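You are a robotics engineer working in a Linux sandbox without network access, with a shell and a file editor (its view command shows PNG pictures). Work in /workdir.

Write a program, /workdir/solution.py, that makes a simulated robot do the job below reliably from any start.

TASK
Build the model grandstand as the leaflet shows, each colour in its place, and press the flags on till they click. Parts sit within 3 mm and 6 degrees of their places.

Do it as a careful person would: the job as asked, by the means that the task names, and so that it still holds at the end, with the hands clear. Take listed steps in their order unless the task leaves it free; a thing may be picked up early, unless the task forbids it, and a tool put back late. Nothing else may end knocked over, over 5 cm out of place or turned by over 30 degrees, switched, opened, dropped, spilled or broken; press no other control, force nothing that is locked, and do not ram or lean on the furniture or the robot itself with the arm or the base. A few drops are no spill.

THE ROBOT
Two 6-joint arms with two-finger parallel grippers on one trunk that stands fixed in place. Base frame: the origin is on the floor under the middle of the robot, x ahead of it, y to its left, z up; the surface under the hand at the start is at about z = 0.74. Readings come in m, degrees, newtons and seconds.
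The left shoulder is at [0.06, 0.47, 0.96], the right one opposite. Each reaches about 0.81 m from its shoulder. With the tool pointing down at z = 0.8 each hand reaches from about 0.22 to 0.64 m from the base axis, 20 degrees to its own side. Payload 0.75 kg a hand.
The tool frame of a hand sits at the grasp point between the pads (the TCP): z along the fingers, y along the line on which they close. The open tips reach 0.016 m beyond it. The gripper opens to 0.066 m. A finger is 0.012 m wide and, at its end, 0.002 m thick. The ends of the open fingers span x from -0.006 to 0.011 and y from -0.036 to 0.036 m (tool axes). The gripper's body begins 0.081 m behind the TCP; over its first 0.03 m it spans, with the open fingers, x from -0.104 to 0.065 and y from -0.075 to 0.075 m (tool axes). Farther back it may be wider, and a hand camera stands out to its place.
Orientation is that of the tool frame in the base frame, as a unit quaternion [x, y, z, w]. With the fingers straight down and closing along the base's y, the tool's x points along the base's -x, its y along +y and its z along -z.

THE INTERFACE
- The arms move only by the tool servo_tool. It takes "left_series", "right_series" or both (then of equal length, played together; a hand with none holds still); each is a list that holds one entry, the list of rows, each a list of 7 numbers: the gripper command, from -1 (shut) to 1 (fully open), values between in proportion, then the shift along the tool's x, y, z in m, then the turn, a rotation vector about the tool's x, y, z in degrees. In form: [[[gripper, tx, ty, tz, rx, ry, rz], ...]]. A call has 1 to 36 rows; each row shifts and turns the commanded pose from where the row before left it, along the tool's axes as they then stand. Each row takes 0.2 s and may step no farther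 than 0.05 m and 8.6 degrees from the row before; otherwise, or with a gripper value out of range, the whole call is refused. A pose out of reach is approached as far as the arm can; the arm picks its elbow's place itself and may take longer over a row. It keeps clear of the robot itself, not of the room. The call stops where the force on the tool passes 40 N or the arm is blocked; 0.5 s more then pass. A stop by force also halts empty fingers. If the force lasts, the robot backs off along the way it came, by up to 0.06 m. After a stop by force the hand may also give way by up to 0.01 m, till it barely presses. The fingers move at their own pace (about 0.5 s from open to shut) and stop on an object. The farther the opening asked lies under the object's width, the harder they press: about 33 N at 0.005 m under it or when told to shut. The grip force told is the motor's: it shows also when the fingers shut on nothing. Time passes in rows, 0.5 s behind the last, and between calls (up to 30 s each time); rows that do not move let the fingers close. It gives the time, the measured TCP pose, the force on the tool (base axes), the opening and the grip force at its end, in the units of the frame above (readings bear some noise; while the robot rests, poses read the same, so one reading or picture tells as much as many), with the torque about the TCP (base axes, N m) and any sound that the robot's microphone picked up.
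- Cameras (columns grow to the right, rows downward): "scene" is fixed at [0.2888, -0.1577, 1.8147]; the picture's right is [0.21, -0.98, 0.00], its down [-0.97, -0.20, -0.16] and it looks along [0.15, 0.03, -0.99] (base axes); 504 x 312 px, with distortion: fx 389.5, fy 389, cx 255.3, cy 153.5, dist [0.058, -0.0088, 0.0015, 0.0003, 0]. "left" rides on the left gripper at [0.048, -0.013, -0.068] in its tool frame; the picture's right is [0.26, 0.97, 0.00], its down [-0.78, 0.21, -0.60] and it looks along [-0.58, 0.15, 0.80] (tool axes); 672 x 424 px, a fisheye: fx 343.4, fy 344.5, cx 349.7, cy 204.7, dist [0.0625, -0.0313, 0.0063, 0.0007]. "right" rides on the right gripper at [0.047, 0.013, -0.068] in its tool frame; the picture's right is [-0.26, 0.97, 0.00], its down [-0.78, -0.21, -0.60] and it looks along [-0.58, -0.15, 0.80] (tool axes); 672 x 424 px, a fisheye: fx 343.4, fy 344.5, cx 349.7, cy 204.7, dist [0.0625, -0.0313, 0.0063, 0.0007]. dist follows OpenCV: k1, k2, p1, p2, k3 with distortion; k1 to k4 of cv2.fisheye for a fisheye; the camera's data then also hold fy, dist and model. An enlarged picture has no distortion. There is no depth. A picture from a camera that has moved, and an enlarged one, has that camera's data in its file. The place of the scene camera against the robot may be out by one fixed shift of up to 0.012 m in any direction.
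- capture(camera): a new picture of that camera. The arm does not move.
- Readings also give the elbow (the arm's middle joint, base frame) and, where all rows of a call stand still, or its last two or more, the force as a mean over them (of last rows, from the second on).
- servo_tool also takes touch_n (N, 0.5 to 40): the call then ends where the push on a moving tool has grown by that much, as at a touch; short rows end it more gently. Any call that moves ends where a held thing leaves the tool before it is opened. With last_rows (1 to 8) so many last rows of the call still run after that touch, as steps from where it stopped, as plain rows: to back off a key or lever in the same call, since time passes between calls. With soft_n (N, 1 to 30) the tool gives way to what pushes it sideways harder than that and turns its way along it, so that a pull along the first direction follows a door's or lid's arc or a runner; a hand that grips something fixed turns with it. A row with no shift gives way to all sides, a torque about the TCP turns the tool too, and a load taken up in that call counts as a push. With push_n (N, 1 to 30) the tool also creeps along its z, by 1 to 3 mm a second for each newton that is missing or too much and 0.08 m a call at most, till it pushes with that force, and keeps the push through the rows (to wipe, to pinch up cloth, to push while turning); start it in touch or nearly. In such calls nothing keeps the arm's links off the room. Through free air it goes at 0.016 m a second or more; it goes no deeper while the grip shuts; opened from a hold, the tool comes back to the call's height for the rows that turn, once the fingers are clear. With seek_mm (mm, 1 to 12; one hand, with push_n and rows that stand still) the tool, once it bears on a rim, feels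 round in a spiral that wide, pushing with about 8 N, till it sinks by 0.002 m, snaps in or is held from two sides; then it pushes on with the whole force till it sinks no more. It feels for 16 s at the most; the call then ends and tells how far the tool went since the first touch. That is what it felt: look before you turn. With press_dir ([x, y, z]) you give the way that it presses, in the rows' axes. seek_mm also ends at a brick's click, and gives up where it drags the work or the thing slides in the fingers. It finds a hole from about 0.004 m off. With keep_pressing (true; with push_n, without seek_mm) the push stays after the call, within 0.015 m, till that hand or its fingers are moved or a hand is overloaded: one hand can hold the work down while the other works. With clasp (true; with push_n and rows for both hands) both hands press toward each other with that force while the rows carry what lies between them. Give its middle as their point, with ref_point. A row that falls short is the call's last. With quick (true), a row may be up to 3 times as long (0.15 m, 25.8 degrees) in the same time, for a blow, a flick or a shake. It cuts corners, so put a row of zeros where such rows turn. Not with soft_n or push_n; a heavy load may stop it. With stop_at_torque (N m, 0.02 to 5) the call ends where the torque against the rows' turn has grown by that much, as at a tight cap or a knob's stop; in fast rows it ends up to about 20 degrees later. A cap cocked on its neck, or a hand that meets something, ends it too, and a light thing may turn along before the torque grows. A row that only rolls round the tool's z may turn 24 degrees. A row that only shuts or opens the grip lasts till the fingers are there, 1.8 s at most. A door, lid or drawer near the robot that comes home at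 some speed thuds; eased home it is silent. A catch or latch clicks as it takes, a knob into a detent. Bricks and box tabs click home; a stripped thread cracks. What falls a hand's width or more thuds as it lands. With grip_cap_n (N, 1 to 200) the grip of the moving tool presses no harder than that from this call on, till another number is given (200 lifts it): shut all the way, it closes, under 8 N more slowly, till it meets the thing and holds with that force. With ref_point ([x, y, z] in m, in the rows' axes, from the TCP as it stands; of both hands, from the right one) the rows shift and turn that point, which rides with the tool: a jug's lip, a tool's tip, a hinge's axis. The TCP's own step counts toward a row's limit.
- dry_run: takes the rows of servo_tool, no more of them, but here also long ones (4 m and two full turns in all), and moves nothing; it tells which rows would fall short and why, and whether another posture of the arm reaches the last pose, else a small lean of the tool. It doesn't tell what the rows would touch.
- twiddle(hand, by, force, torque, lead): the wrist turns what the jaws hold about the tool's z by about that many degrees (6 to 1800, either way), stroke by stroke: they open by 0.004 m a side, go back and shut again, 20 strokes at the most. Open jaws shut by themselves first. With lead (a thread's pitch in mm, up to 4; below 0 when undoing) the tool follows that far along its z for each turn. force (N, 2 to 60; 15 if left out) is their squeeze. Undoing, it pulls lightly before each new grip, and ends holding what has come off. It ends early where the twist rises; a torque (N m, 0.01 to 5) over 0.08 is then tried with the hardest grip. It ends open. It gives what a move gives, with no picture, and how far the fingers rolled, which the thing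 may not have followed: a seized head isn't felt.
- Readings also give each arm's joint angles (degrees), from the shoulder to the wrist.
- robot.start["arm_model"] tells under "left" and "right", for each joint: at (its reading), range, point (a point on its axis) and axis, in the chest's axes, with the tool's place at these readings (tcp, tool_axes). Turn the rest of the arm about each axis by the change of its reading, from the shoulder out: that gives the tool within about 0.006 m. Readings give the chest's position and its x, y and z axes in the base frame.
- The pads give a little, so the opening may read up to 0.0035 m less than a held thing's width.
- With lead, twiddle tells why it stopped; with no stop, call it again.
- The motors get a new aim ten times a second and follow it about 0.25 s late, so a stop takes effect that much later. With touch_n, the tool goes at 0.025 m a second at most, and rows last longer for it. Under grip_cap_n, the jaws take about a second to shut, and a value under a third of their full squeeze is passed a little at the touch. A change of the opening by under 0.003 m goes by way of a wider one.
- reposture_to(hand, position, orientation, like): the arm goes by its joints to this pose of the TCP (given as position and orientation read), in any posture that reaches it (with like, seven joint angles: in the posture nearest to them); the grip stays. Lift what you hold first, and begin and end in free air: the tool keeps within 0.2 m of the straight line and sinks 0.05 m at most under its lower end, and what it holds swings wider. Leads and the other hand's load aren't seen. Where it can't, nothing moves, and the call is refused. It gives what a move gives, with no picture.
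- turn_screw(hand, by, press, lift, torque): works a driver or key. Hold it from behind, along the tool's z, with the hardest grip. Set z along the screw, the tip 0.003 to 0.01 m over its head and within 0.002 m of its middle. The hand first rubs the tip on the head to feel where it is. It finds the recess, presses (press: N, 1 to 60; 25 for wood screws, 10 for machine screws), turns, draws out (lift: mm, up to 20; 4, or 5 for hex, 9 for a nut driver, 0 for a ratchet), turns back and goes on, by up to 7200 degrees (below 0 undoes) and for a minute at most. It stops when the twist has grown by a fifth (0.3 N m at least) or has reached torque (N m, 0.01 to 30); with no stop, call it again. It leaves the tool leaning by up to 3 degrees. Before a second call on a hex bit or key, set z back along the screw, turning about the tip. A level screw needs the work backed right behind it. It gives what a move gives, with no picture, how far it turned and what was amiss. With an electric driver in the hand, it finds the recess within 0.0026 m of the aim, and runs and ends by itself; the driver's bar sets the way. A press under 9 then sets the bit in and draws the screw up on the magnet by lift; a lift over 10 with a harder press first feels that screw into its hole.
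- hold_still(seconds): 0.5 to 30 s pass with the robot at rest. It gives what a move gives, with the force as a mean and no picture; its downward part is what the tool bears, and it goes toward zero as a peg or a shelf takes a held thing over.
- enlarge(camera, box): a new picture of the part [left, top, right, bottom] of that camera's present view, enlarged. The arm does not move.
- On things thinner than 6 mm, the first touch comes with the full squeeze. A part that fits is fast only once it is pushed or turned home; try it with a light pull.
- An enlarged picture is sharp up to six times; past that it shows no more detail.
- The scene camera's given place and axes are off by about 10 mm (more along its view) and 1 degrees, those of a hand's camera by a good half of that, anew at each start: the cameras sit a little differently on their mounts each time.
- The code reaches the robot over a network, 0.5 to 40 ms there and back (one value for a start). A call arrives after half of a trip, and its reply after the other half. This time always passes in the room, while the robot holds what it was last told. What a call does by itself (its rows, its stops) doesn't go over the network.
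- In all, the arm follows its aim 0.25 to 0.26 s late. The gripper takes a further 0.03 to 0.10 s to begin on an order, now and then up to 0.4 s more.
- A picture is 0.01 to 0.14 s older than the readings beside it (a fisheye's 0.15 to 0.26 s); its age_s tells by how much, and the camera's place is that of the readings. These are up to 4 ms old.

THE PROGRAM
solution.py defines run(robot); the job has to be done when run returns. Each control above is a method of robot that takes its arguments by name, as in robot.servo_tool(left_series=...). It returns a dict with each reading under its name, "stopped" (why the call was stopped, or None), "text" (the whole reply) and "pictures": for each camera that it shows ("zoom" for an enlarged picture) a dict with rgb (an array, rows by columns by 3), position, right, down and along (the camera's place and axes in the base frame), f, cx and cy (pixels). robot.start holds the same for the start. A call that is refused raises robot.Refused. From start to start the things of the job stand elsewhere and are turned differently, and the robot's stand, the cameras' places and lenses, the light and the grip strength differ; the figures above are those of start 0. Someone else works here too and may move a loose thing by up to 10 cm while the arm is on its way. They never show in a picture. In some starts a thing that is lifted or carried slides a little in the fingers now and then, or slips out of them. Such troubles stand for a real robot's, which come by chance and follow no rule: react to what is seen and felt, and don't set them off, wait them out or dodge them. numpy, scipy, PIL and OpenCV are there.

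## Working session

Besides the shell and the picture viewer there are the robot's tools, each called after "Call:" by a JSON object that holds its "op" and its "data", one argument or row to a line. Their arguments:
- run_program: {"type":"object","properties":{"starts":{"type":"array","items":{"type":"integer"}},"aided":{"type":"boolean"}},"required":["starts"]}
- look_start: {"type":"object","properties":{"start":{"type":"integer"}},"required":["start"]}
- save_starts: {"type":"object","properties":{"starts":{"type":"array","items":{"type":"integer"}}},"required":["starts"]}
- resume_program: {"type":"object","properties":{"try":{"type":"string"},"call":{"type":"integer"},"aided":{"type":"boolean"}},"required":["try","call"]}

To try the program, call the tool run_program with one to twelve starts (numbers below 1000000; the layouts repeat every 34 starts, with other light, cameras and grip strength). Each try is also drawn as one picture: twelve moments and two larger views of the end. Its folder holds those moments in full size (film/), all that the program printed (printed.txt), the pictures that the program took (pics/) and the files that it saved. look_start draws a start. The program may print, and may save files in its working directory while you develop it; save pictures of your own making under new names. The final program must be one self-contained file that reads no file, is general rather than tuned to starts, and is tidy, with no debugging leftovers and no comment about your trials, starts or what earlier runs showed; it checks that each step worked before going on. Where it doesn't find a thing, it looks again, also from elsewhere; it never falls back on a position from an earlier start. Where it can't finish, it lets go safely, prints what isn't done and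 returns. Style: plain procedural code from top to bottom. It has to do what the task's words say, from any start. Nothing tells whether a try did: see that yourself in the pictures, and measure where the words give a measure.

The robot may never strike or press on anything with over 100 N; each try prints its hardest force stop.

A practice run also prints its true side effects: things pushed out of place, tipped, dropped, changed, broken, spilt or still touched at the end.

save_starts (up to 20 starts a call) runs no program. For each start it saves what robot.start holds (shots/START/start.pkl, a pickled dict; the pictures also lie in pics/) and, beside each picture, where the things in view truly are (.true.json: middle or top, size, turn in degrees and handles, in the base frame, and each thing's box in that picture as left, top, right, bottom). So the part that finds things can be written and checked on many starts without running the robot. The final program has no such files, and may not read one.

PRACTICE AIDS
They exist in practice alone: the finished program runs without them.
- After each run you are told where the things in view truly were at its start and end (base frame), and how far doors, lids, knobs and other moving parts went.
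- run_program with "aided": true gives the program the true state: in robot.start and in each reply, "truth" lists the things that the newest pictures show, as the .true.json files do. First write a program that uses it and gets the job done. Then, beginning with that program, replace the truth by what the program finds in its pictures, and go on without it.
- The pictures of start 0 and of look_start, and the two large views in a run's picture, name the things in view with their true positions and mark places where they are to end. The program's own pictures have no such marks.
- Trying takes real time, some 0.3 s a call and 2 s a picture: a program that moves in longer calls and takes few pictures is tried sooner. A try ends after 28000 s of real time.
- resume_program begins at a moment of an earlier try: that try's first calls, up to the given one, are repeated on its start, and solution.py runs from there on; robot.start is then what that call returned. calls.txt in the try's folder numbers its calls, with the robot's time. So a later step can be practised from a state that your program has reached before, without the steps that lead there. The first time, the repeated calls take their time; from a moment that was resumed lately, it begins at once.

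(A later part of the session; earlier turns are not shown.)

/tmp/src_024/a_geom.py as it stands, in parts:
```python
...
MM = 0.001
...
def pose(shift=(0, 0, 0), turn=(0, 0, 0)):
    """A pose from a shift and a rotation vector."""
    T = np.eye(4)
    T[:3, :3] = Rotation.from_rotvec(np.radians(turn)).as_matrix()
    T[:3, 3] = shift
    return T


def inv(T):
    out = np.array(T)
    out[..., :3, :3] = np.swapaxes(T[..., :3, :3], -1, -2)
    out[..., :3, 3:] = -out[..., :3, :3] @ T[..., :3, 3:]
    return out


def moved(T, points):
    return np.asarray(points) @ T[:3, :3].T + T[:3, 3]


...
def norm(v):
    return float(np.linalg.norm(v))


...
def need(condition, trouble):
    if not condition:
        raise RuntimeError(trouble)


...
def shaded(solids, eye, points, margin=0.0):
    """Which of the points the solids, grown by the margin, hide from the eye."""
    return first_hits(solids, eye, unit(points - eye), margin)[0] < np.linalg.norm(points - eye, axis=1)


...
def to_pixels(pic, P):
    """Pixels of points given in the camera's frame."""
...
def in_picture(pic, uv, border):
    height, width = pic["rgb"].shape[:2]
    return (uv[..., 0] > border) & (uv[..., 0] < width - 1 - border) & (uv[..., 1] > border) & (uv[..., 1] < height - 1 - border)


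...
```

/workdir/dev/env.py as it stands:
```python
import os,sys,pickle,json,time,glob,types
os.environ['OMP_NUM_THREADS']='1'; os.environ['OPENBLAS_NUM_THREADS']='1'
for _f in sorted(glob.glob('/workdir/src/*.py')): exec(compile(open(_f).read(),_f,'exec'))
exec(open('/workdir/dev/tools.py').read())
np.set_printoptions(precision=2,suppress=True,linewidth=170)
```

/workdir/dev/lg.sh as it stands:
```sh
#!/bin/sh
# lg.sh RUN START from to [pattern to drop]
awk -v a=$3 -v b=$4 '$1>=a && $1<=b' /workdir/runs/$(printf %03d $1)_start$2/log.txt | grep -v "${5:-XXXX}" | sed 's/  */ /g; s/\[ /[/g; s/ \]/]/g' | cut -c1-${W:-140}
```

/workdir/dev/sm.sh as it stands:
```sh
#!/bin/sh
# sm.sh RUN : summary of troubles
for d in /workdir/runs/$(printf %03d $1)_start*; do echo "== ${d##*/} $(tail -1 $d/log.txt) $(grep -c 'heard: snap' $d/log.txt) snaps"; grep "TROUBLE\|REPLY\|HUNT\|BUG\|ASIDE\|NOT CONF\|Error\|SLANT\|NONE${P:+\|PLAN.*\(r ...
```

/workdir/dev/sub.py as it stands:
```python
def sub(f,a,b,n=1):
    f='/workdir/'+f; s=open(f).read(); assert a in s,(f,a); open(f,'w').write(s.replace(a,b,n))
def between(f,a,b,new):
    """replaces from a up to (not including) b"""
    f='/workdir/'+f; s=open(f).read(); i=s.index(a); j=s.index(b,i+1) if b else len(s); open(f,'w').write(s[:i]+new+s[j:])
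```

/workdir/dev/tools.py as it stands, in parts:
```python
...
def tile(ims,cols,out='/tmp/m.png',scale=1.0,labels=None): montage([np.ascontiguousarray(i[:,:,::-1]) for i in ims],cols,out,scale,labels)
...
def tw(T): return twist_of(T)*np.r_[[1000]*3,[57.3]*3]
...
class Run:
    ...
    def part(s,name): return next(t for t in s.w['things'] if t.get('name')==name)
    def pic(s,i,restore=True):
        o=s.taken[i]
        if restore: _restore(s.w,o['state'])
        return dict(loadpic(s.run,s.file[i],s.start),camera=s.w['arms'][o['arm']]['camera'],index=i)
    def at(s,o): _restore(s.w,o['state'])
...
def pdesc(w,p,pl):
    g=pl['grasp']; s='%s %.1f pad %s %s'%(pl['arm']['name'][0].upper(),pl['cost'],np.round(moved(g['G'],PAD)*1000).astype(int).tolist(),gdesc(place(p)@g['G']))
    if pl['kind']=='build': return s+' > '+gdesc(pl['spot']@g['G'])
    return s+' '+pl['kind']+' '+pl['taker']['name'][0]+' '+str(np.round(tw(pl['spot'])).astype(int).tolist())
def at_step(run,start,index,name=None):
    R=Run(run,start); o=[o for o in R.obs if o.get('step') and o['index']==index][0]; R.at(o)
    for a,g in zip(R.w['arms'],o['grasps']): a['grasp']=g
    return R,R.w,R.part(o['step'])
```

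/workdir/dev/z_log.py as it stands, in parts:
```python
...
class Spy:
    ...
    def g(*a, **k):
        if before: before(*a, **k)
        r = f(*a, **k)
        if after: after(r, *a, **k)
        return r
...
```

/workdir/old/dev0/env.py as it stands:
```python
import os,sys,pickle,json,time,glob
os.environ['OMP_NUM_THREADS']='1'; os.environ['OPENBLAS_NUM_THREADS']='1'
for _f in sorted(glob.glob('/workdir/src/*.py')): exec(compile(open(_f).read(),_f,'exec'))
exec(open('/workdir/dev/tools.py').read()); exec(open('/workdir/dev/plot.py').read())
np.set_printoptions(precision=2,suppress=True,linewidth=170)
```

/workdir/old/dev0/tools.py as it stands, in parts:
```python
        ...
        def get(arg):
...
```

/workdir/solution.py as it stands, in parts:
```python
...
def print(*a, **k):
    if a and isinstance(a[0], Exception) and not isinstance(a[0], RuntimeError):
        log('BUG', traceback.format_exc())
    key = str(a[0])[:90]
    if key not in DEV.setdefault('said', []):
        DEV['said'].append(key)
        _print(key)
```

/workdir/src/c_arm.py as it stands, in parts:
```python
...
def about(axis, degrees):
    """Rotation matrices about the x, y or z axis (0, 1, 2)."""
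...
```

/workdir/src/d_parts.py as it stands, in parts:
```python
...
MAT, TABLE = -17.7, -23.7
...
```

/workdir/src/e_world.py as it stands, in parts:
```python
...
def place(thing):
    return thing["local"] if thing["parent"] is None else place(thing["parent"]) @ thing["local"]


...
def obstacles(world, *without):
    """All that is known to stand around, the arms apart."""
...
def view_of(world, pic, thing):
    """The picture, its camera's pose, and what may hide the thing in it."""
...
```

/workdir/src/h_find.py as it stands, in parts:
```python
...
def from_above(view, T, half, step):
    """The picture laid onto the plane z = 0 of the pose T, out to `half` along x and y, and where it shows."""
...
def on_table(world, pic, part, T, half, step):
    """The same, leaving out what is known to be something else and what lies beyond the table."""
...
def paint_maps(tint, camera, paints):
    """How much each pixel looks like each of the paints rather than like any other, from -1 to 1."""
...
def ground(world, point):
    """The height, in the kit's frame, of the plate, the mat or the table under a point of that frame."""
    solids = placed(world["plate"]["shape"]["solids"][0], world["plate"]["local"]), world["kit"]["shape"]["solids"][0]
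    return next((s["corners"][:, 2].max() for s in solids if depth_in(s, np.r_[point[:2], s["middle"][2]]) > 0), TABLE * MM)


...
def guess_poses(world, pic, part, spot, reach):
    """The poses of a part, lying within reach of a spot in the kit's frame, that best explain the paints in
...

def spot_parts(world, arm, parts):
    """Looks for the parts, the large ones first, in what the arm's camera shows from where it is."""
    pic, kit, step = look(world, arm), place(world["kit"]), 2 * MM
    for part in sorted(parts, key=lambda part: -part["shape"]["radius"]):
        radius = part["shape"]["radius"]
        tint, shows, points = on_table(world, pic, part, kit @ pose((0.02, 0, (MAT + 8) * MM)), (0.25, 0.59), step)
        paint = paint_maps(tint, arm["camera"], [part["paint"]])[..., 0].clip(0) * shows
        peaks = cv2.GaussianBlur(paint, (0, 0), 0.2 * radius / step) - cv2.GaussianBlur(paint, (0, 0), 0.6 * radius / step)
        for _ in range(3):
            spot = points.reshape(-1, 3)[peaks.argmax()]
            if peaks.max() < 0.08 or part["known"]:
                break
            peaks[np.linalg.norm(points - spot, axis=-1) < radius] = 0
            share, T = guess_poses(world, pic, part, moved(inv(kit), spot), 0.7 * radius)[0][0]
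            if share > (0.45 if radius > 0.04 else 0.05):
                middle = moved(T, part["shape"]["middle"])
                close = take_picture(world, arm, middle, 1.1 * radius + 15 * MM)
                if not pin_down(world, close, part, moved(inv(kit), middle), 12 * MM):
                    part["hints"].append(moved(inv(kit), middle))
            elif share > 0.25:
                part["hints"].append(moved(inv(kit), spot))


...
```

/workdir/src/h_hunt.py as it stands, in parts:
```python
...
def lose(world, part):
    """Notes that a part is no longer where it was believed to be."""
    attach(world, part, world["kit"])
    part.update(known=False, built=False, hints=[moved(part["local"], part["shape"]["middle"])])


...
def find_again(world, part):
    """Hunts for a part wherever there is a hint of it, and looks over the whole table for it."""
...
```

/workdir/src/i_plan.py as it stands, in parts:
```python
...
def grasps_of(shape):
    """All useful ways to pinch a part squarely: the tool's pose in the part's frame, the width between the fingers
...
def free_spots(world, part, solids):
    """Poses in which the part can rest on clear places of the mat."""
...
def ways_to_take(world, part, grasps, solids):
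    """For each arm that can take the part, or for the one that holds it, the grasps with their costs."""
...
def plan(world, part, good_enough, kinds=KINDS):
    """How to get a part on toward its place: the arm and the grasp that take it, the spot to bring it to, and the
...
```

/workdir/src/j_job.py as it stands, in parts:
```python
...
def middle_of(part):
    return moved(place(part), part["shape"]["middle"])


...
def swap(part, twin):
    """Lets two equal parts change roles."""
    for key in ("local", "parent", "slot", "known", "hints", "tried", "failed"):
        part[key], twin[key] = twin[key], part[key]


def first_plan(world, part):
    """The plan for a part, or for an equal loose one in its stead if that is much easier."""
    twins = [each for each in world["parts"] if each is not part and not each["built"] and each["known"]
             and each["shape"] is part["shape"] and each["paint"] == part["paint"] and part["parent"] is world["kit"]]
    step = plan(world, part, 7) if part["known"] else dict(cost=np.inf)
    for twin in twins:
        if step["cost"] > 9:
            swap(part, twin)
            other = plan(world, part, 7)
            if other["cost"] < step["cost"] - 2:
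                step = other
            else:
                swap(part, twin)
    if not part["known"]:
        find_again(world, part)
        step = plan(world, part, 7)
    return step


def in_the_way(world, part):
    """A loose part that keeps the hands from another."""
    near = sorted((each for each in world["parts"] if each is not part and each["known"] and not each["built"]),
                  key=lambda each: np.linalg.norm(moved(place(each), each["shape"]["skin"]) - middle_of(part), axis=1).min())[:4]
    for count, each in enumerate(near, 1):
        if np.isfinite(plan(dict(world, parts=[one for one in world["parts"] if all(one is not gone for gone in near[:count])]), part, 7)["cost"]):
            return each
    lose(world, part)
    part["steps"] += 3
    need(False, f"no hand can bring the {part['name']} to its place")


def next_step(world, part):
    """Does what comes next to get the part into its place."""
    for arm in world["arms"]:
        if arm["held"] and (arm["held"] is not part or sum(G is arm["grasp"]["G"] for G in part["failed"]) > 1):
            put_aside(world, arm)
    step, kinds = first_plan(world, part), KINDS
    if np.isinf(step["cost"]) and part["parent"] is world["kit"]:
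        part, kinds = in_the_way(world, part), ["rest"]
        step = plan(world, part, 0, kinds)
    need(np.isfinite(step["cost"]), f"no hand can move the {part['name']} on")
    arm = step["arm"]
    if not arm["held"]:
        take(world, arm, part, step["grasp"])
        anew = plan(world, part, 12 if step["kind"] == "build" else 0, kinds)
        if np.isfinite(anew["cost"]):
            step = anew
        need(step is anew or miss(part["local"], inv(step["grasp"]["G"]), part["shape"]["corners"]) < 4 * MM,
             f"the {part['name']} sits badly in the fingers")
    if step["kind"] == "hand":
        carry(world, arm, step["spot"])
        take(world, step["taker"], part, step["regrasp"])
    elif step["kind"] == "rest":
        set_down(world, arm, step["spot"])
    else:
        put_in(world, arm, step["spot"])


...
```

Call:
{"op": "resume_program", "data": {
  "try": "024_start14",
  "call": 103,
  "aided": false
}}

```text
start 14: the program ran to its end; ended at 867 s after 401 calls; force stops 0; side effects: stand post2 is still touched; picture: runs/025_start14/film.png
truly, at the start (base frame, m): stepped frame middle [0.595, -0.205, 0.78], turned -90.0 degrees; stepped frame middle [0.595, -0.257, 0.78], turned -90.0 degrees; stepped frame middle [0.595, -0.309, 0.78], turned -90.0 degrees; seat row middle [0.417, 0.222, 0.755], turned -87.0 degrees; spectator figure middle [0.307, -0.239, 0.754], turned -69.0 degrees; seat row middle [0.362, 0.255, 0.755], turned -90.0 degrees; spectator figure middle [0.342, -0.519, 0.754], turned 115.0 degrees; seat row middle [0.47, 0.255, 0.755], turned -90.0 degrees; spectator figure middle [0.665, -0.406, 0.757], turned 124.0 degrees; wall panel middle [0.5, -0.315, 0.796], turned -90.0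 degrees; advert board middle [0.438, -0.38, 0.762], turned -90.0 degrees; advert board middle [0.438, -0.245, 0.762], turned -90.0 degrees; roof post middle [0.565, -0.37, 0.806], turned -90.0 degrees; roof post middle [0.565, -0.422, 0.806], turned -90.0 degrees; roof post middle [0.62, -0.37, 0.806], turned -90.0 degrees; roof post middle [0.62, -0.422, 0.806], turned -90.0 degrees
truly, at the end (base frame, m): stepped frame middle [0.494, -0.079, 0.767], turned -109.0 degrees; stepped frame middle [0.494, -0.04, 0.786], turned -91.0 degrees; stepped frame middle [0.497, 0.04, 0.786], turned -91.0 degrees; seat row middle [0.417, 0.222, 0.755], turned -88.0 degrees; spectator figure middle [0.307, -0.239, 0.754], turned -69.0 degrees; seat row middle [0.362, 0.255, 0.755], turned -90.0 degrees; spectator figure middle [0.342, -0.519, 0.754], turned 115.0 degrees; seat row middle [0.47, 0.255, 0.755], turned -90.0 degrees; spectator figure middle [0.666, -0.406, 0.757], turned 124.0 degrees; wall panel middle [0.548, -0.041, 0.802], turned -91.0 degrees; advert board middle [0.443, 0.012, 0.768], turned -91.0 degrees; advert board middle [0.441, -0.089, 0.768], turned -91.0 degrees; roof post middle [0.55, 0.072, 0.812], turned 179.0 degrees; roof post middle [0.565, -0.422, 0.806], turned -90.0 degrees; roof post middle [0.445, 0.075, 0.813], turned -91.0 degrees; roof post middle [0.62, -0.422, 0.806], turned -90.0 degrees
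no hand can bring the right frame to its place
the wall doesn't sit right
ot"].enlarge(camera=arm["name"], box=frame)["pictures"]["zoom"]
          ~~~~~~~~~~~~~~~~~~~~~~^^^^^^^^^^^^^^^^^^^^^^^^^^^^^^^
  File "solution.py", line 2371, in call
    raise Cap()
<run_path>.Cap
```

```bash
cd /workdir; N=30 P=1 dev/sm.sh 25; grep -E "STEP|PLAN" runs/025_start14/log.txt | cut -c1-130 | head -40
```

```text
== 025_start14  504  867.5 cpu 129 0 snaps
 103 0.0 PLAN left frame right 17.0 pad [26. -2. 59.] w 26.0 tilt 14 az 90 hand [337. 11. 902. 43. -0. -112.] 
 103 0.0 PLAN left frame right 9.0 pad [17.5 0. 57.5] w 6.0 tilt 30 az 0 park [526. -17. 752. -0. -0. 1.] 
 115 211.3 PLAN left frame right 6.2 pad [17.57 -0.05 58.35] w 6.0 tilt 29 az 1 park [526. -17. 752. -0. -0. 1.] 
 216 363.0 HUNT right frame True [-25.62 -19.92 3.03 89.94 -0.61 -0.56]
 216 363.0 PLAN right frame NONE
 216 363.0 PLAN right frame NONE
 216 363.0 TROUBLE no hand can bring the right frame to its place
 223 408.0 HUNT right frame True [-25.47 -19.7 2.9 90.08 -0.75 -0.46]
 223 408.0 TROUBLE no hand can bring the right frame to its place
 271 508.4 NOT CONFIRMED wall
 271 508.4 TROUBLE the wall doesn't sit right
 407 698.0 PLAN back left post right 4.7 pad [0. 0. 107.5] w 10.0 tilt 44 az 90 park [449. 82. 752. -0. -0. -1.] 
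 417 720.6 PLAN back left post right 3.4 pad [0.19 -0.12 107.] w 10.0 tilt 46 az 91 park [449. 82. 752. -0. -0. -1.] 
 103    0.0 STEP left frame
 103    0.0 PLAN left frame right 17.0 pad [26. -2. 59.] w 26.0 tilt 14 az 90 hand [ 337.   11.  902.   43.   -0. -112.] 
 103    0.0 PLAN left frame right 9.0 pad [17.5  0.  57.5] w 6.0 tilt 30 az 0 park [526. -17. 752.  -0.  -0.   1.] 
 115  211.3 PLAN left frame right 6.2 pad [17.57 -0.05 58.35] w 6.0 tilt 29 az 1 park [526. -17. 752.  -0.  -0.   1.] 
 138  242.4 STEP left frame
 138  242.4 PLAN left frame left 2.1 pad [-5.  0. 37.] w 6.0 tilt 45 az 0 build  
 153  269.4 PLAN left frame left 0.4 pad [-4.88 -0.01 37.12] w 6.0 tilt 45 az 0 build  
 173  293.2 STEP middle frame
 173  293.2 PLAN middle frame right 2.3 pad [ 0.   0.  40.5] w 6.0 tilt 15 az 0 build  
 186  317.6 PLAN middle frame right 1.4 pad [-0.02 -0.05 41.12] w 6.0 tilt 14 az -1 build  
 207  342.2 STEP right frame
 216  363.0 PLAN right frame NONE
 216  363.0 PLAN right frame NONE
 216  363.0 PLAN right frame NONE
 216  363.0 PLAN right frame right inf pad [13.   3.5 42. ] w 52.0 tilt 14 az 89 build  
 216  363.0 PLAN right frame right inf pad [13.   3.5 42. ] w 52.0 tilt 14 az 89 build  
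 216  363.0 STEP right frame
 223  408.0 PLAN right frame NONE
 223  408.0 PLAN right frame NONE
 223  408.0 PLAN right frame NONE
 223  408.0 PLAN right frame right inf pad [13.   3.5 42. ] w 52.0 tilt 15 az 89 build  
 223  408.0 PLAN right frame right inf pad [13.   3.5 42. ] w 52.0 tilt 15 az 89 build  
 223  408.0 STEP wall
 223  408.0 PLAN wall right 1.5 pad [ 0.   0.  95.5] w 4.0 tilt 44 az 90 build  
 236  456.8 PLAN wall right 0.9 pad [ 0.06 -1.15 96.88] w 4.0 tilt 44 az 90 build  
 271  508.4 STEP wall
 271  508.4 PLAN wall right 1.8 pad [  0.   -16.17  92.  ] w 4.0 tilt 44 az 92 build  
 286  539.1 PLAN wall right 0.8 pad [ -0.05 -15.74  90.99] w 4.0 tilt 44 az 93 build  
 314  570.1 STEP yellow board
 314  570.1 PLAN yellow board right 1.1 pad [ 0.   0.  27.5] w 4.0 tilt 29 az 90 build  
 340  612.2 PLAN yellow board right 0.7 pad [ 0.14 -0.1  28.14] w 4.0 tilt 29 az 91 build  
 366  643.9 STEP green board
 366  643.9 PLAN green board right 0.8 pad [ 0.   0.  27.5] w 4.0 tilt 0 az -46 build  
 378  664.5 PLAN green board right 0.6 pad [ 0.3   0.14 26.7 ] w 4.0 tilt 0 az -21 build  
 407  698.0 STEP back left post
 407  698.0 PLAN back left post right 4.7 pad [  0.    0.  107.5] w 10.0 tilt 44 az 90 park [449.  82. 752.  -0.  -0.  -1.] 
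 417  720.6 PLAN back left post right 3.4 pad [  0.19  -0.12 107.  ] w 10.0 tilt 46 az 91 park [449.  82. 752.  -0.  -0.  -1.] 
 438  751.0 STEP back left post
 438  751.0 PLAN back left post left 1.3 pad [ 0.    0.   84.67] w 10.0 tilt 45 az 0 build  
 453  779.9 PLAN back left post left 0.8 pad [-0.07 -0.03 84.7 ] w 10.0 tilt 45 az 0 build  
```

```bash
cd /workdir && for d in runs/02[2-5]_*; do python - "$d" <<'E'
import sys,os,glob,time
d=sys.argv[1]; t=[os.path.getmtime(f) for f in glob.glob(d+'/pics/*.png')]
print(d,len(t),time.strftime('%H:%M',time.gmtime(min(t))),time.strftime('%H:%M',time.gmtime(max(t))),time.strftime('%H:%M',time.gmtime(os.path.getmtime(d+'/solution.py'))), sum(1 for _ in open(d+'/calls.txt')))
E
done; dev/lg.sh 25 14 236 272 'fit\|fingers' | cut -c1-110
```

```text
runs/022_start1 223 00:00 00:00 22:03 494
runs/022_start2 313 00:00 00:00 22:03 751
runs/023_start0 978 00:00 00:00 23:39 1891
runs/023_start10 406 00:00 00:00 23:39 972
runs/023_start13 722 00:00 00:00 23:40 1493
runs/023_start14 425 00:00 00:00 23:40 1016
runs/023_start3 221 00:00 00:00 23:39 519
runs/023_start4 249 00:00 00:00 23:40 587
runs/023_start5 344 00:00 00:00 23:39 856
runs/023_start9 374 00:00 00:00 23:40 906
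runs/024_start0 373 00:00 00:00 01:59 921
runs/024_start13 383 00:00 00:00 01:59 950
runs/024_start14 780 00:00 00:00 01:59 1351
runs/024_start3 350 00:00 00:00 01:59 841
runs/024_start4 367 00:00 00:00 01:59 926
runs/024_start6 471 00:00 00:00 01:59 1050
runs/025_start14 155 00:00 00:00 03:17 504
 236 456.8 PLAN wall right 0.9 pad [0.06 -1.15 96.88] w 4.0 tilt 44 az 90 build 
 237 461.9 drive r 19 free miss [0.11 -0.25 3.01] 0.38 F [-14.7 -9. 1.4] w 2.9
 238 467.7 drive l 23 free miss [-3.01 -0.38 0.68] 0.16 F [-3.7 8. 3.6] w 65.8
 241 469.7 drive r 3 free miss [-0.07 -1.47 -1.14] 0.22 F [11.7 6.5 -0.3] w 2.9
 242 471.8 drive r 6 free miss [-1.63 1.04 3.71] 0.31 F [-11.5 -7.2 1.7] w 2.9
 244 471.8 off wall [-1.18 1.27 19.31 0.07 -0.25 0.12]
 245 473.9 drive r 4 free miss [0.09 0.1 4.32] 0.35 F [-6.8 -4.7 2.4] w 2.9
 246 476.6 drive r 9 CONTACT miss [-1.58 -1.09 -2.83] 0.22 F [-12.4 -6.6 1.2] w 2.9
 248 476.6 off wall [-0.1 -0.24 4.56 0.35 -1.02 0.03]
 249 478.7 drive r 4 CONTACT miss [0.79 -0.45 2.67] 0.71 F [-7.7 -3.3 2.3] w 2.9
 251 478.7 off wall [0.25 0.32 0.48 0.35 0.37 -0.02]
 252 480.6 drive r 3 CONTACT miss [0.82 0.1 3.63] 0.54 F [13.8 7.3 1.6] w 2.9
 254 480.6 off wall [0.24 0.23 -0.12 0.03 0.71 0.04]
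 255 482.1 drive r 1 CONTACT miss [-0.11 0.3 0.01] 0.00 F [9.5 6.1 -2.7] w 2.9
 256 483.2 drive r 1 free miss [0.97 -0.02 0.07] 0.29 F [15.3 8.7 -2.4] w 2.9
 257 484.3 drive r 1 free miss [0.2 -0.27 0.12] 0.21 F [16.5 9.8 -0.8] w 2.9
 259 487.6 drive r 7 free miss [0.41 -0.37 1.01] 0.11 F [17. 9.4 -3.6] w 23.8
 261 487.6 off wall [-0.24 0.22 -0.03 -0. 2.58 0.03]
 263 498.3 drive l 42 free miss [-1.31 0.6 1.8] 0.52 F [0.3 -0.3 4.] w 65.8
 264 501.4 drive r 10 free miss [-0.76 -2.28 -0.25] 0.36 F [2. -0.6 3.] w 23.8
 267 502.4 off wall [-0.33 0.02 -0.18 -0.01 2.59 0.04]
 268 505.1 drive l 6 free miss [0.47 0.15 -3.36] 0.10 F [3. -1.2 -5.7] w 65.8
 269 508.4 drive r 11 free miss [-1.69 0. 1.8] 0.53 F [19.3 10.1 1.2] w 65.8
 271 508.4 off wall [-0.19 0.07 0.11 -0.09 2.57 0.03]
 271 508.4 off wall [-0.19 0.07 0.11 -0.09 2.57 0.03]
 271 508.4 NOT CONFIRMED wall
 271 508.4 TROUBLE the wall doesn't sit right
 271 508.4 STEP wall
 271 508.4 PLAN wall right 1.8 pad [0. -16.17 92.] w 4.0 tilt 44 az 92 build 
 272 514.9 drive l 23 free miss [1.48 -2.77 3.27] 0.68 F [5.4 -2.9 1.5] w 65.8
```

```bash
cd /workdir && for f in runs/0[12]*/log.txt; do awk -v f=${f:5:12} '/STEP/{s=$4" "$5" "$6} /TROUBLE.*(slipped|shifted|no longer)/{print f,$1,s,"|",$4,$5,$6,$7,$8,$9,$10} /thud/{print f,$1,s,"THUD"}' $f | head -6; done; python - <<'E'
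exec(open('/workdir/dev/env.py').read())
for s in (0,3,4,6,13):
    R=Run(24,s); steps=[(o['index'],o['step']) for o in R.obs if o.get('step')]
    ev=[]; last=0
    for l in open('/workdir/runs/024_start%d/printed.txt'%s):
        t=l.split()
        if t and t[0].isdigit(): last=int(t[0])
        elif t: ev.append((last,[n for i,n in steps if i<last][-1],l.strip()[:40]))
    print(s,ev)
E
```

```text
023_start0/l 315 yellow figure  | the yellow figure is no longer where
023_start0/l 780 left flag  THUD
023_start0/l 806 right flag  | the right flag is no longer where
023_start0/l 1459 right flag  | the right flag is no longer where
023_start4/l 375 yellow board  THUD
023_start9/l 176 red row  | the red row has shifted in the
023_start9/l 184 red row  | the red row has shifted in the
0 [(869, 'right flag', 'the right flag is no longer where it was')]
3 []
4 [(223, 'white row', 'the right arm was stopped: stopped in ro'), (346, 'yellow figure', "the fingers don't get to the yellow figu")]
6 [(208, 'red row', 'the red row has shifted in the fingers'), (909, 'right flag', 'the right flag is not to be seen')]
13 [(402, 'green figure', 'no hand can move the front right post on'), (825, 'left flag', "the fingers don't get to the left flag")]
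```

```bash
cd /workdir && grep -h -i -E "stopped in row" runs/0[12]*/log.txt runs/024*/printed.txt | cut -c1-260 | head; for f in runs/02[0-3]*/log.txt; do grep -H -E "stopped in row" $f | cut -c1-45 | head -2; done; dev/lg.sh 23 4 360 380 'fit\|fingers' | cut -c1-150
```

```text
  60  100.2 REPLY right stopped in row 8 (right hand): the held thing left the tool; the commanded pose is now the measured one right joints allow a turn about the tool's z of: [320.0, -30.0] | stopped in row 8 (right hand): the held thing left the tool; the c
  60  100.2 TROUBLE RuntimeError: the right arm was stopped: stopped in row 8 (right hand): the held thing left the tool; the commanded pose is now the measured one
 375  589.9 REPLY right stopped in row 19 (right hand): the held thing left the tool; the commanded pose is now the measured one heard: thud | stopped in row 19 (right hand): the held thing left the tool; the commanded pose is now the measured one
 375  589.9 TROUBLE the right arm was stopped: stopped in row 19 (right hand): the held thing left the tool; the commanded pose is now the measured one
 163  248.4 REPLY left stopped in row 7 (left hand): the held thing left the tool; the commanded pose is now the measured one stopped in row 7 (left hand): the held thing left the tool; the commanded pose is now the measured one
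 163  248.4 TROUBLE the left arm was stopped: stopped in row 7 (left hand): the held thing left the tool; the commanded pose is now the measured one
the right arm was stopped: stopped in row 9 (right hand): the held thing left the tool; th
runs/021_start9/log.txt:  60  100.2 REPLY rig
runs/021_start9/log.txt:  60  100.2 TROUBLE R
runs/023_start4/log.txt: 375  589.9 REPLY rig
runs/023_start4/log.txt: 375  589.9 TROUBLE t
runs/023_start5/log.txt: 163  248.4 REPLY lef
runs/023_start5/log.txt: 163  248.4 TROUBLE t
 361 564.3 drive r 5 free miss [0.62 -0.39 -1.19] 0.19 F [12.3 8.1 -4.1] w 12.1
 363 564.3 off wall [-0.56 0.4 -0.04 0.02 0.44 0.05]
 363 564.3 STEP yellow board
 363 564.3 PLAN yellow board right 2.7 pad [0. 0. 29.] w 4.0 tilt 0 az 91 build 
 364 571.5 drive l 23 free miss [0.94 -0.96 0.94] 0.59 F [7. -2.7 2.5] w 66.0
 365 576.8 drive r 22 free miss [0.69 -0.26 1.18] 0.52 F [8.5 -0.3 -4.3] w 12.1
 367 578.1 drive r 1 free miss [-1.43 -1.02 -2.04] 0.44 F [1.7 -0.4 4.2] w 12.1
 368 579.2 drive r 1 free miss [2.39 0.3 1.77] 0.33 F [0.1 -0.4 -5.8] w 12.1
 369 580.4 drive r 1 free miss [-0.22 0.13 -0.9] 0.20 F [-1.3 0.2 2.3] w 12.1
 370 582.3 drive r 5 free miss [-0.31 0.44 -0.75] 0.27 F [1.5 -0.5 4.1] w 12.1
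 373 585.5 drive r 6 CONTACT miss [1.78 -0.64 0.83] 0.68 F [0.6 -0.8 -6.4] w 2.9
 374 585.5 PLAN yellow board right 2.2 pad [-0.19 0.71 28.59] w 4.0 tilt 0 az -24 build 
 375 589.9 REPLY right stopped in row 19 (right hand): the held thing left the tool; the commanded pose is now the measured one heard: thud 
 375 589.9 TROUBLE the right arm was stopped: stopped in row 19 (right hand): the held thing left the tool; the commanded pose is now the me
 376 591.1 drive r 1 CONTACT miss [-0.86 -1.33 2.21] 0.12 F [2.3 2.4 -5.3] w 0.0
 378 594.2 drive r 5 free miss [-0.55 0.53 11.37] 1.26 F [1.2 0.1 -5.1] w 12.1
 378 594.2 STEP yellow board
 379 598.6 drive r 17 free miss [0.27 -1.88 5.59] 0.94 F [5.6 2.9 1.8] w 12.1
 379 598.6 hunting yellow board [383.89 -104.89 896.46]
 380 602.5 drive r 14 free miss [-0.24 0.63 4.92] 0.57 F [-11.2 -4.4 -2.1] w 12.1
```

```bash
cd /workdir && python - <<'E'
exec(open('/workdir/dev/sub.py').read())
between('src/j_job.py','def first_plan','def in_the_way','''def first_plan(world, part):
    """The plan for a part. Unless it is in a hand or on the plate, an equal one takes its turn if that is much easier."""
    if not part["known"]:
        find_again(world, part)
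    step = plan(world, part, 7)
    if part["parent"] is world["kit"] and ground(world, part["local"][:3, 3]) < -5 * MM:
        for twin in world["parts"]:
            equal = twin is not part and twin["shape"] is part["shape"] and twin["paint"] == part["paint"]
            if equal and twin["known"] and not twin["built"] and step["cost"] > 9:
                swap(part, twin)
                other = plan(world, part, 7)
                if other["cost"] < step["cost"] - 2:
                    step = other
                else:
                    swap(part, twin)
    return step


''')
sub('src/j_job.py','ground(world, part["local"][:3, 3])','ground(world, moved(part["local"], part["shape"]["middle"]))')
E
python - <<'E'
exec(open('/workdir/dev/env.py').read())
R=Run(24,13); print([(o['index'],o['step']) for o in R.obs if o.get('step') and 250<o['index']<560])
R=Run(24,6); print([(o['index'],o['step']) for o in R.obs if o.get('step') and o['index']>740])
print([(o['index'],o['ok'],np.round(o['spot']*1000)) for o in R.obs if o.get('pin') and 'flag' in o['pin']])
for o in R.obs:
    if o.get('step') and o['index']>740: R.at(o); print(o['index'],[(p['known'],np.round(tw(p['local']))) for p in R.w['parts'][17:]])
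E
```

```text
[(264, 'blue row'), (283, 'blue row'), (316, 'yellow figure'), (348, 'green figure'), (370, 'green figure'), (402, 'orange figure'), (402, 'orange figure'), (402, 'orange figure'), (402, 'orange figure'), (402, 'orange figure'), (402, 'orange figure'), (402, 'orange figure'), (402, 'orange figure'), (402, 'wall'), (460, 'yellow board'), (492, 'green board'), (524, 'back left post'), (556, 'back left post')]
[(758, 'left flag'), (778, 'left flag'), (809, 'right flag'), (909, 'right flag'), (986, 'right flag'), (1014, 'right flag')]
[(32, True, array([ -32., -166.,    9.])), (54, False, array([-178.,  388.,  -13.])), (55, False, array([-71., 391., -13.])), (58, False, array([-172.,  354.,  -13.])), (59, False, array([-74., 391., -13.])), (853, False, array([-104.,  394.,  -13.])), (854, False, array([-165.,  394.,  -13.])), (855, False, array([-110.,  410.,  -13.])), (863, False, array([  53., -368.,  -13.])), (864, False, array([  88., -368.,  -13.])), (865, False, array([ 102., -398.,  -13.])), (916, False, array([ -83., -267.,   -4.])), (929, False, array([-103.,  394.,  -13.])), (930, False, array([-165.,  392.,  -13.])), (931, False, array([-110.,  410.,  -13.])), (939, False, array([  87., -368.,  -13.])), (940, False, array([  56., -356.,  -13.])), (941, False, array([ 100., -398.,  -13.]))]
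758 [(True, array([ -24., -165.,  -17.,    0.,   -0.,  -93.])), (False, array([  0.,   0., -18.,   0.,   0.,   0.]))]
778 [(True, array([-120., -262.,  -18.,    0.,    0.,    0.])), (False, array([  0.,   0., -18.,   0.,   0.,   0.]))]
809 [(True, array([ 0., 81.,  4.,  0.,  0.,  0.])), (False, array([  0.,   0., -18.,   0.,   0.,   0.]))]
909 [(True, array([ 0., 81.,  4.,  0.,  0.,  0.])), (False, array([  0.,   0., -18.,   0.,   0.,   0.]))]
986 [(True, array([ 0., 81.,  4.,  0.,  0.,  0.])), (False, array([  0.,   0., -18.,   0.,   0.,   0.]))]
1014 [(True, array([ 0., 81.,  4.,  0.,  0.,  0.])), (True, array([-150., -110.,  -18.,    0.,   -0.,  -90.]))]
```

```bash
cd /workdir && python - <<'E'
exec(open('/workdir/dev/env.py').read())
R=Run(24,6)
for o in R.obs:
    if o.get('thing')=='right flag' and o['index']>940 and o['index']<1003: R.at(o); print(o['index'],round(o['score'],2),np.round(tw(inv(place(R.w['kit']))@o['pose'])))
print([(i,R.pic(i)['rgb'].shape[0]) for i in sorted(R.taken) if 40<i<64 or 840<i<868 or 984<i<996])
R,w,p=at_step(24,13,402)
print(np.round(tw(p['local'])),tw(place(w['kit'])))
for k in range(12,16):
    q=w['parts'][k]; sol=obstacles(w,q); t=ways_to_take(w,q,grasps_of(q['shape']),sol)
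    pl=plan(w,q,0,['rest'])
    print(q['name'],np.round(tw(q['local'])[:2]),[(a['name'],len(g['G']),round(g['cost'].min(),1)) for a,g in t],len(free_spots(w,q,sol)),pl['cost'], plan(dict(w,parts=[o for o in w['parts'] if o is not q]),p,7)['cost'])
E
```

```text
997 0.73 [ 195. -458.  -23.    0.   -0. -164.]
998 0.76 [ 194. -458.  -24.   -1.   -0. -164.]
1001 0.81 [ 195. -458.  -23.   -0.    0. -164.]
[(41, 672), (43, 424), (45, 424), (47, 424), (49, 424), (51, 424), (53, 424), (54, 672), (55, 672), (57, 424), (58, 672), (59, 672), (61, 424), (63, 424), (842, 424), (844, 424), (846, 424), (848, 424), (850, 424), (852, 424), (853, 672), (854, 672), (855, 672), (857, 424), (859, 424), (862, 424), (863, 672), (864, 672), (865, 672), (867, 424), (985, 424), (986, 672), (990, 424), (991, 672), (993, 424), (994, 672)]
[ 143. -324.  -17.  -48.   93.  -95.] [518.2  -72.28 763.93   0.    -0.02   0.42]
back left post [  45. -345.] [('right', 367, np.float64(0.5))] 932 9.131152894697514 inf
front left post [ 100. -345.] [('right', 274, np.float64(0.6))] 932 11.906108357994544 inf
back right post [  45. -397.] [('right', 307, np.float64(0.5))] 932 8.214151030520881 inf
front right post [ 100. -397.] [('right', 249, np.float64(0.6))] 932 inf inf
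```

```bash
cd /workdir && python - <<'E'
exec(open('/workdir/dev/sub.py').read())
between('src/j_job.py','def in_the_way','def next_step','''def in_the_way(world, part):
    """A loose part that keeps the hands from another and can be laid aside, with the plan for that."""
    def without(parts, *gone):
        return [each for each in parts if all(each is not one for one in gone)]

    def helps(gone):
        return np.isfinite(plan(dict(world, parts=without(world["parts"], *gone)), part, 7)["cost"])

    near = sorted((each for each in without(world["parts"], part) if each["known"] and not each["built"]),
                  key=lambda each: np.linalg.norm(moved(place(each), each["shape"]["skin"]) - middle_of(part), axis=1).min())[:5]
    if helps(gone := near):
        for each in near[::-1]:
            gone = without(gone, each) if helps(without(gone, each)) else gone
        for each in gone + without(near, *gone):
            step = plan(world, each, 0, ["rest"])
            if np.isfinite(step["cost"]):
                return each, step
    lose(world, part)
    part["steps"] += 3
    need(False, f"no hand can bring the {part['name']} to its place")


''')
sub('src/j_job.py','''        part, kinds = in_the_way(world, part), ["rest"]
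        step = plan(world, part, 0, kinds)
''','''        (part, step), kinds = in_the_way(world, part), ["rest"]
''')
E
python - <<'E' &
exec(open('/workdir/dev/env.py').read())
R,w,p=at_step(24,13,402)
for k in range(4):
    t=time.time(); pl=plan(w,p,7)
    if np.isfinite(pl['cost']): print(pdesc(w,p,pl)); break
    q,st=in_the_way(w,p); print(q['name'],pdesc(w,q,st),'%.0f s'%(time.time()-t))
    q['local']=inv(place(w['kit']))@st['spot']
E
python - <<'E'
exec(open('/workdir/dev/env.py').read())
R=Run(24,6); ims=[]
for i in (43,45,47,49,51,53,57,61,63,842,844,846,848,850,852,857,859,862,867):
    pic=R.pic(i); P=moved(inv(place(pic['camera']))@place(R.w['kit']),np.array([0.195,-0.458,0.0])); uv=to_pixels(pic,P)
    if P[2]>0 and in_picture(pic,uv,5):
        u,v=uv.astype(int); im=np.pad(pic['rgb'],((50,50),(50,50),(0,0)))[v:v+100,u:u+100]; im=cv2.resize(im,None,fx=3,fy=3,interpolation=cv2.INTER_CUBIC); cv2.putText(im,'%d %.2f'%(i,norm(P)),(5,20),0,0.7,(255,255,0),2); ims.append(im)
tile(ims,4)
E
wait
```

```text
front left post R 11.9 pad [0, 0, 104] tilt 45 az 90 rest l [356, 201, 751, 0, 127, -127] 23 s
back left post R 9.2 pad [0, 0, 108] tilt 59 az -89 rest l [410, 63, 751, 81, -46, -46] 29 s
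front right post R 11.4 pad [0, 0, 44] tilt 44 az -89 rest r [412, -213, 751, 53, -90, -90] 20 s
R 11.7 pad [0, -5, 17] tilt 16 az -34 rest r [369, -302, 754, -88, -24, 24]
```

View /tmp/m.png

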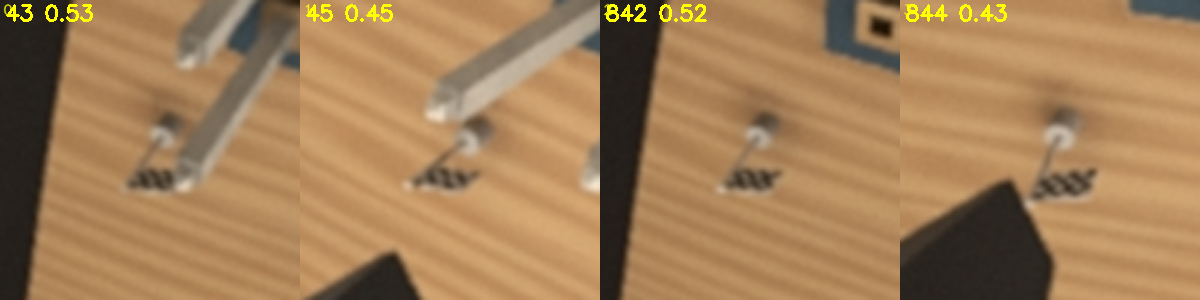

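```bash
cd /workdir && python - <<'E'
exec(open('/workdir/dev/env.py').read())
R=Run(24,6); ims=[]; w=R.w; part=w['parts'][18]
for i in (45,842,844,852,862):
    pic=R.pic(i); arm=pic['camera']['parent']['parent']; kit=place(w['kit']); step=2*MM; radius=part['shape']['radius']
    tint, shows, points = on_table(w, pic, part, kit @ pose((0.02, 0, (MAT + 8) * MM)), (0.25, 0.59), step)
    paint = paint_maps(tint, arm["camera"], [part["paint"]])[..., 0].clip(0) * shows
    peaks = cv2.GaussianBlur(paint, (0, 0), 0.2 * radius / step) - cv2.GaussianBlur(paint, (0, 0), 0.6 * radius / step)
    out=[]
    for _ in range(6):
        spot = points.reshape(-1, 3)[peaks.argmax()]; v=peaks.max(); peaks[np.linalg.norm(points - spot, axis=-1) < radius] = 0
        out.append('%s %.2f/%.2f'%(np.round(moved(inv(kit),spot)[:2]*1000),v,guess_poses(w, pic, part, moved(inv(kit), spot), 0.7 * radius)[0][0][0]))
    print(i,*out)
    if i in (844,852,862):
        rgb=np.exp(tint[...,2:]-np.maximum(0,tint[...,:2].max(-1,keepdims=True))+np.dstack([tint[...,0],0*tint[...,0],tint[...,1]])).clip(0,255)*(0.3+0.7*shows[...,None])
        ims+=[rgb.astype(np.uint8)[::-1,::-1],np.dstack([paint*255]*3).astype(np.uint8)[::-1,::-1]]
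tile(ims,2)
E
```

```text
45 [ 194. -456.] 0.30/0.07 [ 182. -114.] 0.30/0.00 [ 196. -222.] 0.28/0.00 [ 186. -146.] 0.27/0.00 [ 192. -190.] 0.25/0.00 [ 126. -188.] 0.12/0.00
842 [ 194. -224.] 0.40/0.00 [ 186. -160.] 0.37/0.00 [176. -84.] 0.36/0.00 [ 182. -128.] 0.34/0.00 [ 190. -458.] 0.34/-0.15 [ 190. -192.] 0.33/0.00
844 [ 186. -160.] 0.35/0.00 [ 192. -456.] 0.34/0.03 [ 196. -228.] 0.34/0.00 [ 192. -196.] 0.32/0.00 [ 124. -282.] 0.13/-0.12 [ 124. -230.] 0.13/-0.01
852 [-92. 378.] 0.42/0.06 [-168.  378.] 0.41/-0.01 [-132.  378.] 0.39/-0.07 [ 196. -242.] 0.38/0.00 [-182.  232.] 0.15/-0.21 [-182.  286.] 0.14/-0.21
862 [ 110. -376.] 0.32/0.14 [  42. -370.] 0.31/0.07 [ -70. -108.] 0.30/0.00 [  78. -406.] 0.29/0.08 [  22. -408.] 0.29/0.05 [-70. 108.] 0.28/0.00
```

View /tmp/m.png

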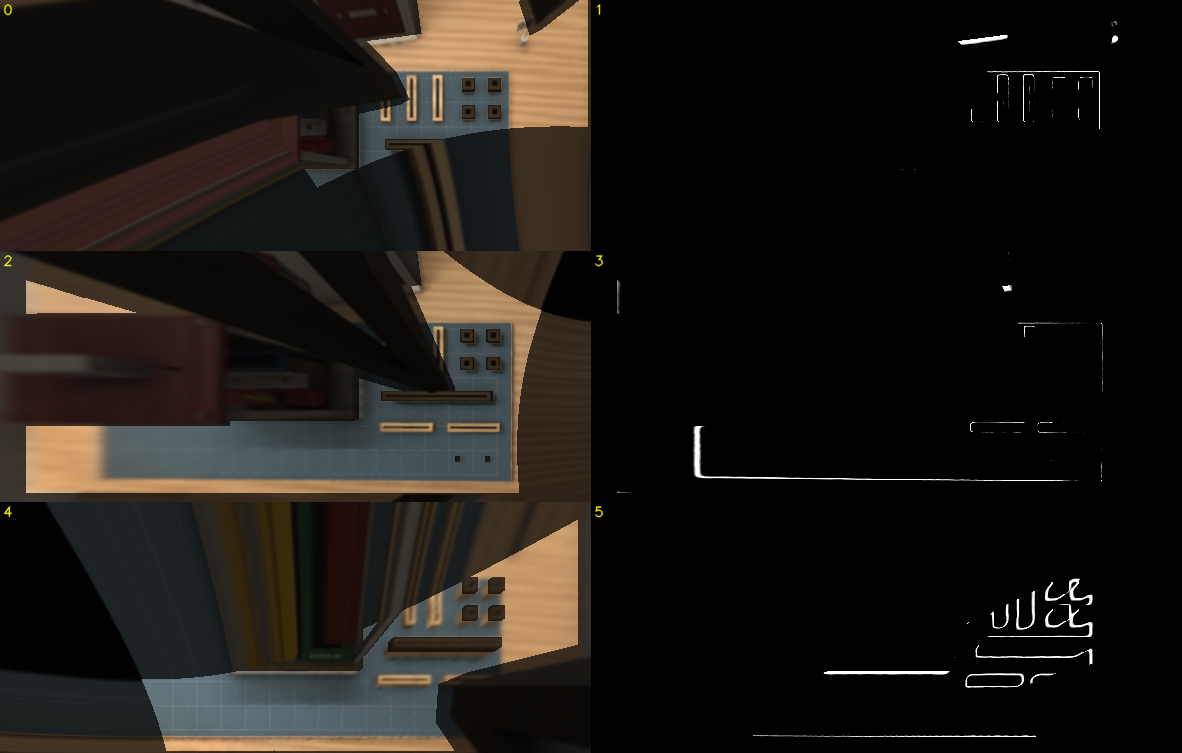

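```bash
cd /workdir && python - <<'E'
exec(open('/workdir/dev/sub.py').read())
f='src/h_find.py'
sub(f,'def spot_parts(','''def blobs(paint, radius):
    """How much each pixel of a paint map stands out as a blob of about this radius, rather than as a line or an area."""
    blurred = cv2.GaussianBlur(paint, (0, 0), 0.2 * radius)
    shifts = np.round(1.1 * radius * about(2, np.arange(0, 180, 10.0))[:, :2, 0]).astype(int)
    lines = np.max([np.minimum(np.roll(blurred, shift, (0, 1)), np.roll(blurred, -shift, (0, 1))) for shift in shifts], 0)
    return blurred - np.maximum(lines, cv2.GaussianBlur(paint, (0, 0), 0.6 * radius))


def spot_parts(''')
sub(f,'''        paint = paint_maps(tint, arm["camera"], [part["paint"]])[..., 0].clip(0) * shows
        peaks = cv2.GaussianBlur(paint, (0, 0), 0.2 * radius / step) - cv2.GaussianBlur(paint, (0, 0), 0.6 * radius / step)
''','''        peaks = blobs(paint_maps(tint, arm["camera"], [part["paint"]])[..., 0].clip(0) * shows, radius / step)
''')
E
cat > dev/t_blob.py <<'E'
exec(open('/workdir/dev/env.py').read())
for run,s in eval(sys.argv[1]):
    R=Run(run,s); w=R.w; first=[o for o in R.obs if o.get('step')][0]; R.at(first)
    true={k:moved(p['local'],p['shape']['middle']) for k,p in enumerate(w['parts']) if p['known']}
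    if (run,s)==(24,6): true[18]=np.array([.195,-.458,0])
    for i in [i for i in sorted(R.taken) if 28<i<=first['index']]:
        pic=R.pic(i)
        if pic['rgb'].shape[0]==672: continue
        kit=place(w['kit']); step=2*MM; out=[]
        known={k:p['known'] for k,p in enumerate(w['parts'])}
        for k in (6,7,8,17,18):
            part=w['parts'][k]
            if known[k] or k==18 and not known[17]: continue
            radius=part['shape']['radius']
            for j in (3,4,5,16): 
                if j in true and not known[j]: w['parts'][j].update(known=True,local=first['state'][0][j+7]['local'])
            tint, shows, points = on_table(w, pic, part, kit @ pose((0.02, 0, (MAT + 8) * MM)), (0.25, 0.59), step)
            peaks=blobs(paint_maps(tint, pic["camera"], [part["paint"]])[..., 0].clip(0) * shows, radius / step); o=''
            for _ in range(4):
                spot = moved(inv(kit),points.reshape(-1, 3)[peaks.argmax()]); v=peaks.max()
                if v<0.08: break
                peaks[np.linalg.norm(points - moved(kit,spot), axis=-1) < radius] = 0
                hit=any(norm((spot-true[j])[:2])<0.035 for j in ([k] if k<17 else [17,18]) if j in true)
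                o+=' %s%d/%d'%('*'*hit,v*100,100*guess_poses(w, pic, part, spot, 0.7 * radius)[0][0][0])
            if o: out.append(part['name'][:3]+o)
        if out: print(s,i,' | '.join(out))
E
(python dev/t_blob.py '[(24,6),(24,0),(24,3)]' > /tmp/a.txt 2>&1 & python dev/t_blob.py '[(24,13),(24,4),(24,14)]' > /tmp/b.txt 2>&1; wait); cat /tmp/a.txt /tmp/b.txt | cut -c1-170
```

```text
6 31 yel *64/31 | gre *60/6 | ora *58/25 | lef *47/37 33/1 30/0 13/0
6 37 rig 50/0 41/2 27/1 16/0
6 43 rig 38/0 33/0 *31/6 13/1
6 45 rig *29/6 29/0 28/0 11/0
6 47 rig 53/1 39/1 36/0 25/0
6 49 rig 43/8 43/0 40/5 31/0
6 51 rig 52/-1 51/0 49/0 47/1
6 53 rig 57/0 48/12 45/10 42/7
6 57 rig 54/-1 53/16 42/9 41/5
6 61 rig 44/0 27/0 17/0 17/0
6 63 rig 12/0 9/0 8/0
6 65 rig 35/0 24/0 23/0 18/0
6 67 rig 8/0
6 69 rig 22/0 18/0 9/0 8/0
6 71 rig 54/0 54/0 51/0 47/0
0 31 yel *60/22 14/24 9/10 | gre *61/31 15/4 *14/29 11/6 | ora *54/21 | lef 55/0 54/0 40/0 *39/17
0 38 lef 56/0 51/0 27/0 22/0
0 42 lef *36/25 9/0 9/0 9/0
0 45 rig 34/0 33/0 10/0 9/0
0 47 rig 54/1 50/0 *43/21 33/0
0 49 rig 47/0 44/2 *41/32 40/0
0 51 rig *48/14 34/-1 30/0 29/2
3 31 yel *60/39 10/1 | gre *62/27 9/0 | ora *61/27 | lef 54/0 54/1 39/0 35/0
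3 37 lef 56/0 52/0 20/0 12/0
3 42 lef 35/0 *33/12 29/0 *28/1
3 45 rig 24/0 23/0 9/0 9/0
3 47 rig 35/0 35/0 33/0 28/0
3 49 rig 54/0 46/0 21/2 17/0
3 51 rig 56/6 49/0 12/6 10/0
3 53 rig 58/17 52/0 44/14 43/2
3 56 rig 36/1 *28/0 22/0 21/0
3 58 rig 56/0 51/0 12/0 11/0
3 60 rig 16/0 8/-6
3 62 rig 62/0 50/0 50/0 10/0
3 64 rig 38/1 *31/0 9/0
3 66 rig 54/0 48/7 46/15 43/9
3 69 rig 56/0 56/0 54/0 54/0
13 31 yel *65/24 12/1 10/0 | gre *65/40 15/1 10/1 | lef 54/0 52/2 43/0 40/0
13 36 lef 15/0 14/0 9/-17 9/0
13 41 ora *51/2 | lef 42/0 39/0 *36/17 *27/21
13 44 ora *56/7 | rig 25/0 *24/26 *8/9
13 55 ora *39/20
13 66 ora *58/4
4 31 yel *60/33 | gre *60/39 | ora *53/0 | lef 53/0 46/0 43/0 *41/22
4 37 lef 31/0 25/0 23/0 15/0
4 41 lef *35/21 9/0 9/-2 9/1
4 44 rig 34/0 33/0 12/0 11/0
4 46 ora *54/4 | rig 42/0 36/0 36/0 35/0
4 49 ora *53/14
14 31 yel *64/37 | gre 14/2 | lef 48/25 44/11 *41/17 *40/56
14 36 lef 56/0 52/0 38/0 35/0
14 40 gre *64/29 16/4 10/4 | ora *11/1 | lef *43/20 20/9 19/5 16/2
14 44 ora *41/20 | rig 24/0 22/0 10/0 10/0
14 47 rig 50/0 48/1 *44/31 31/0
14 50 rig 54/3 *38/8 32/4 17/3
```

```bash
cd /workdir && python - <<'E'
exec(open('/workdir/dev/sub.py').read())
f='src/h_find.py'
between(f,'def on_table(','def paint_maps','''def on_table(world, pic, part, T, half, step):
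    """The same, leaving out what is known to be something else and what lies beyond the table."""
    view = view_of(world, pic, part)
    tint, shows, points = from_above(view, T, half, step)
    eye, at = moved(inv(place(world["kit"])), view[1][:3, 3]), moved(inv(place(world["kit"])), points)
    at = eye + (at - eye) * (TABLE * MM - eye[2]) / (at[..., 2:] - eye[2])
    shows &= (at[..., 0] > -0.222) & (np.abs(at[..., 1]) < 0.595)
    white = [s for s in view[2] if s["paint"] in ("white", "any") and s["corners"][:, 2].max() > T[2, 3] + 3 * MM]
    shows[shows] = ~shaded(white, view[1][:3, 3], moved(place(world["kit"]), at[shows]), 3 * MM)
    return tint, shows, points


''')
E
(python dev/t_blob.py '[(24,6),(24,0),(24,3)]' > /tmp/a.txt 2>&1 & python dev/t_blob.py '[(24,13),(24,4),(24,14)]' > /tmp/b.txt 2>&1; wait); cat /tmp/a.txt /tmp/b.txt | sed 's/yel [^|]*| //; s/gre [^|]*| //' | cut -c1-100 | paste - - | column -t -s$'\t' | cut -c1-170
```

```text
bash: column: command not found
```

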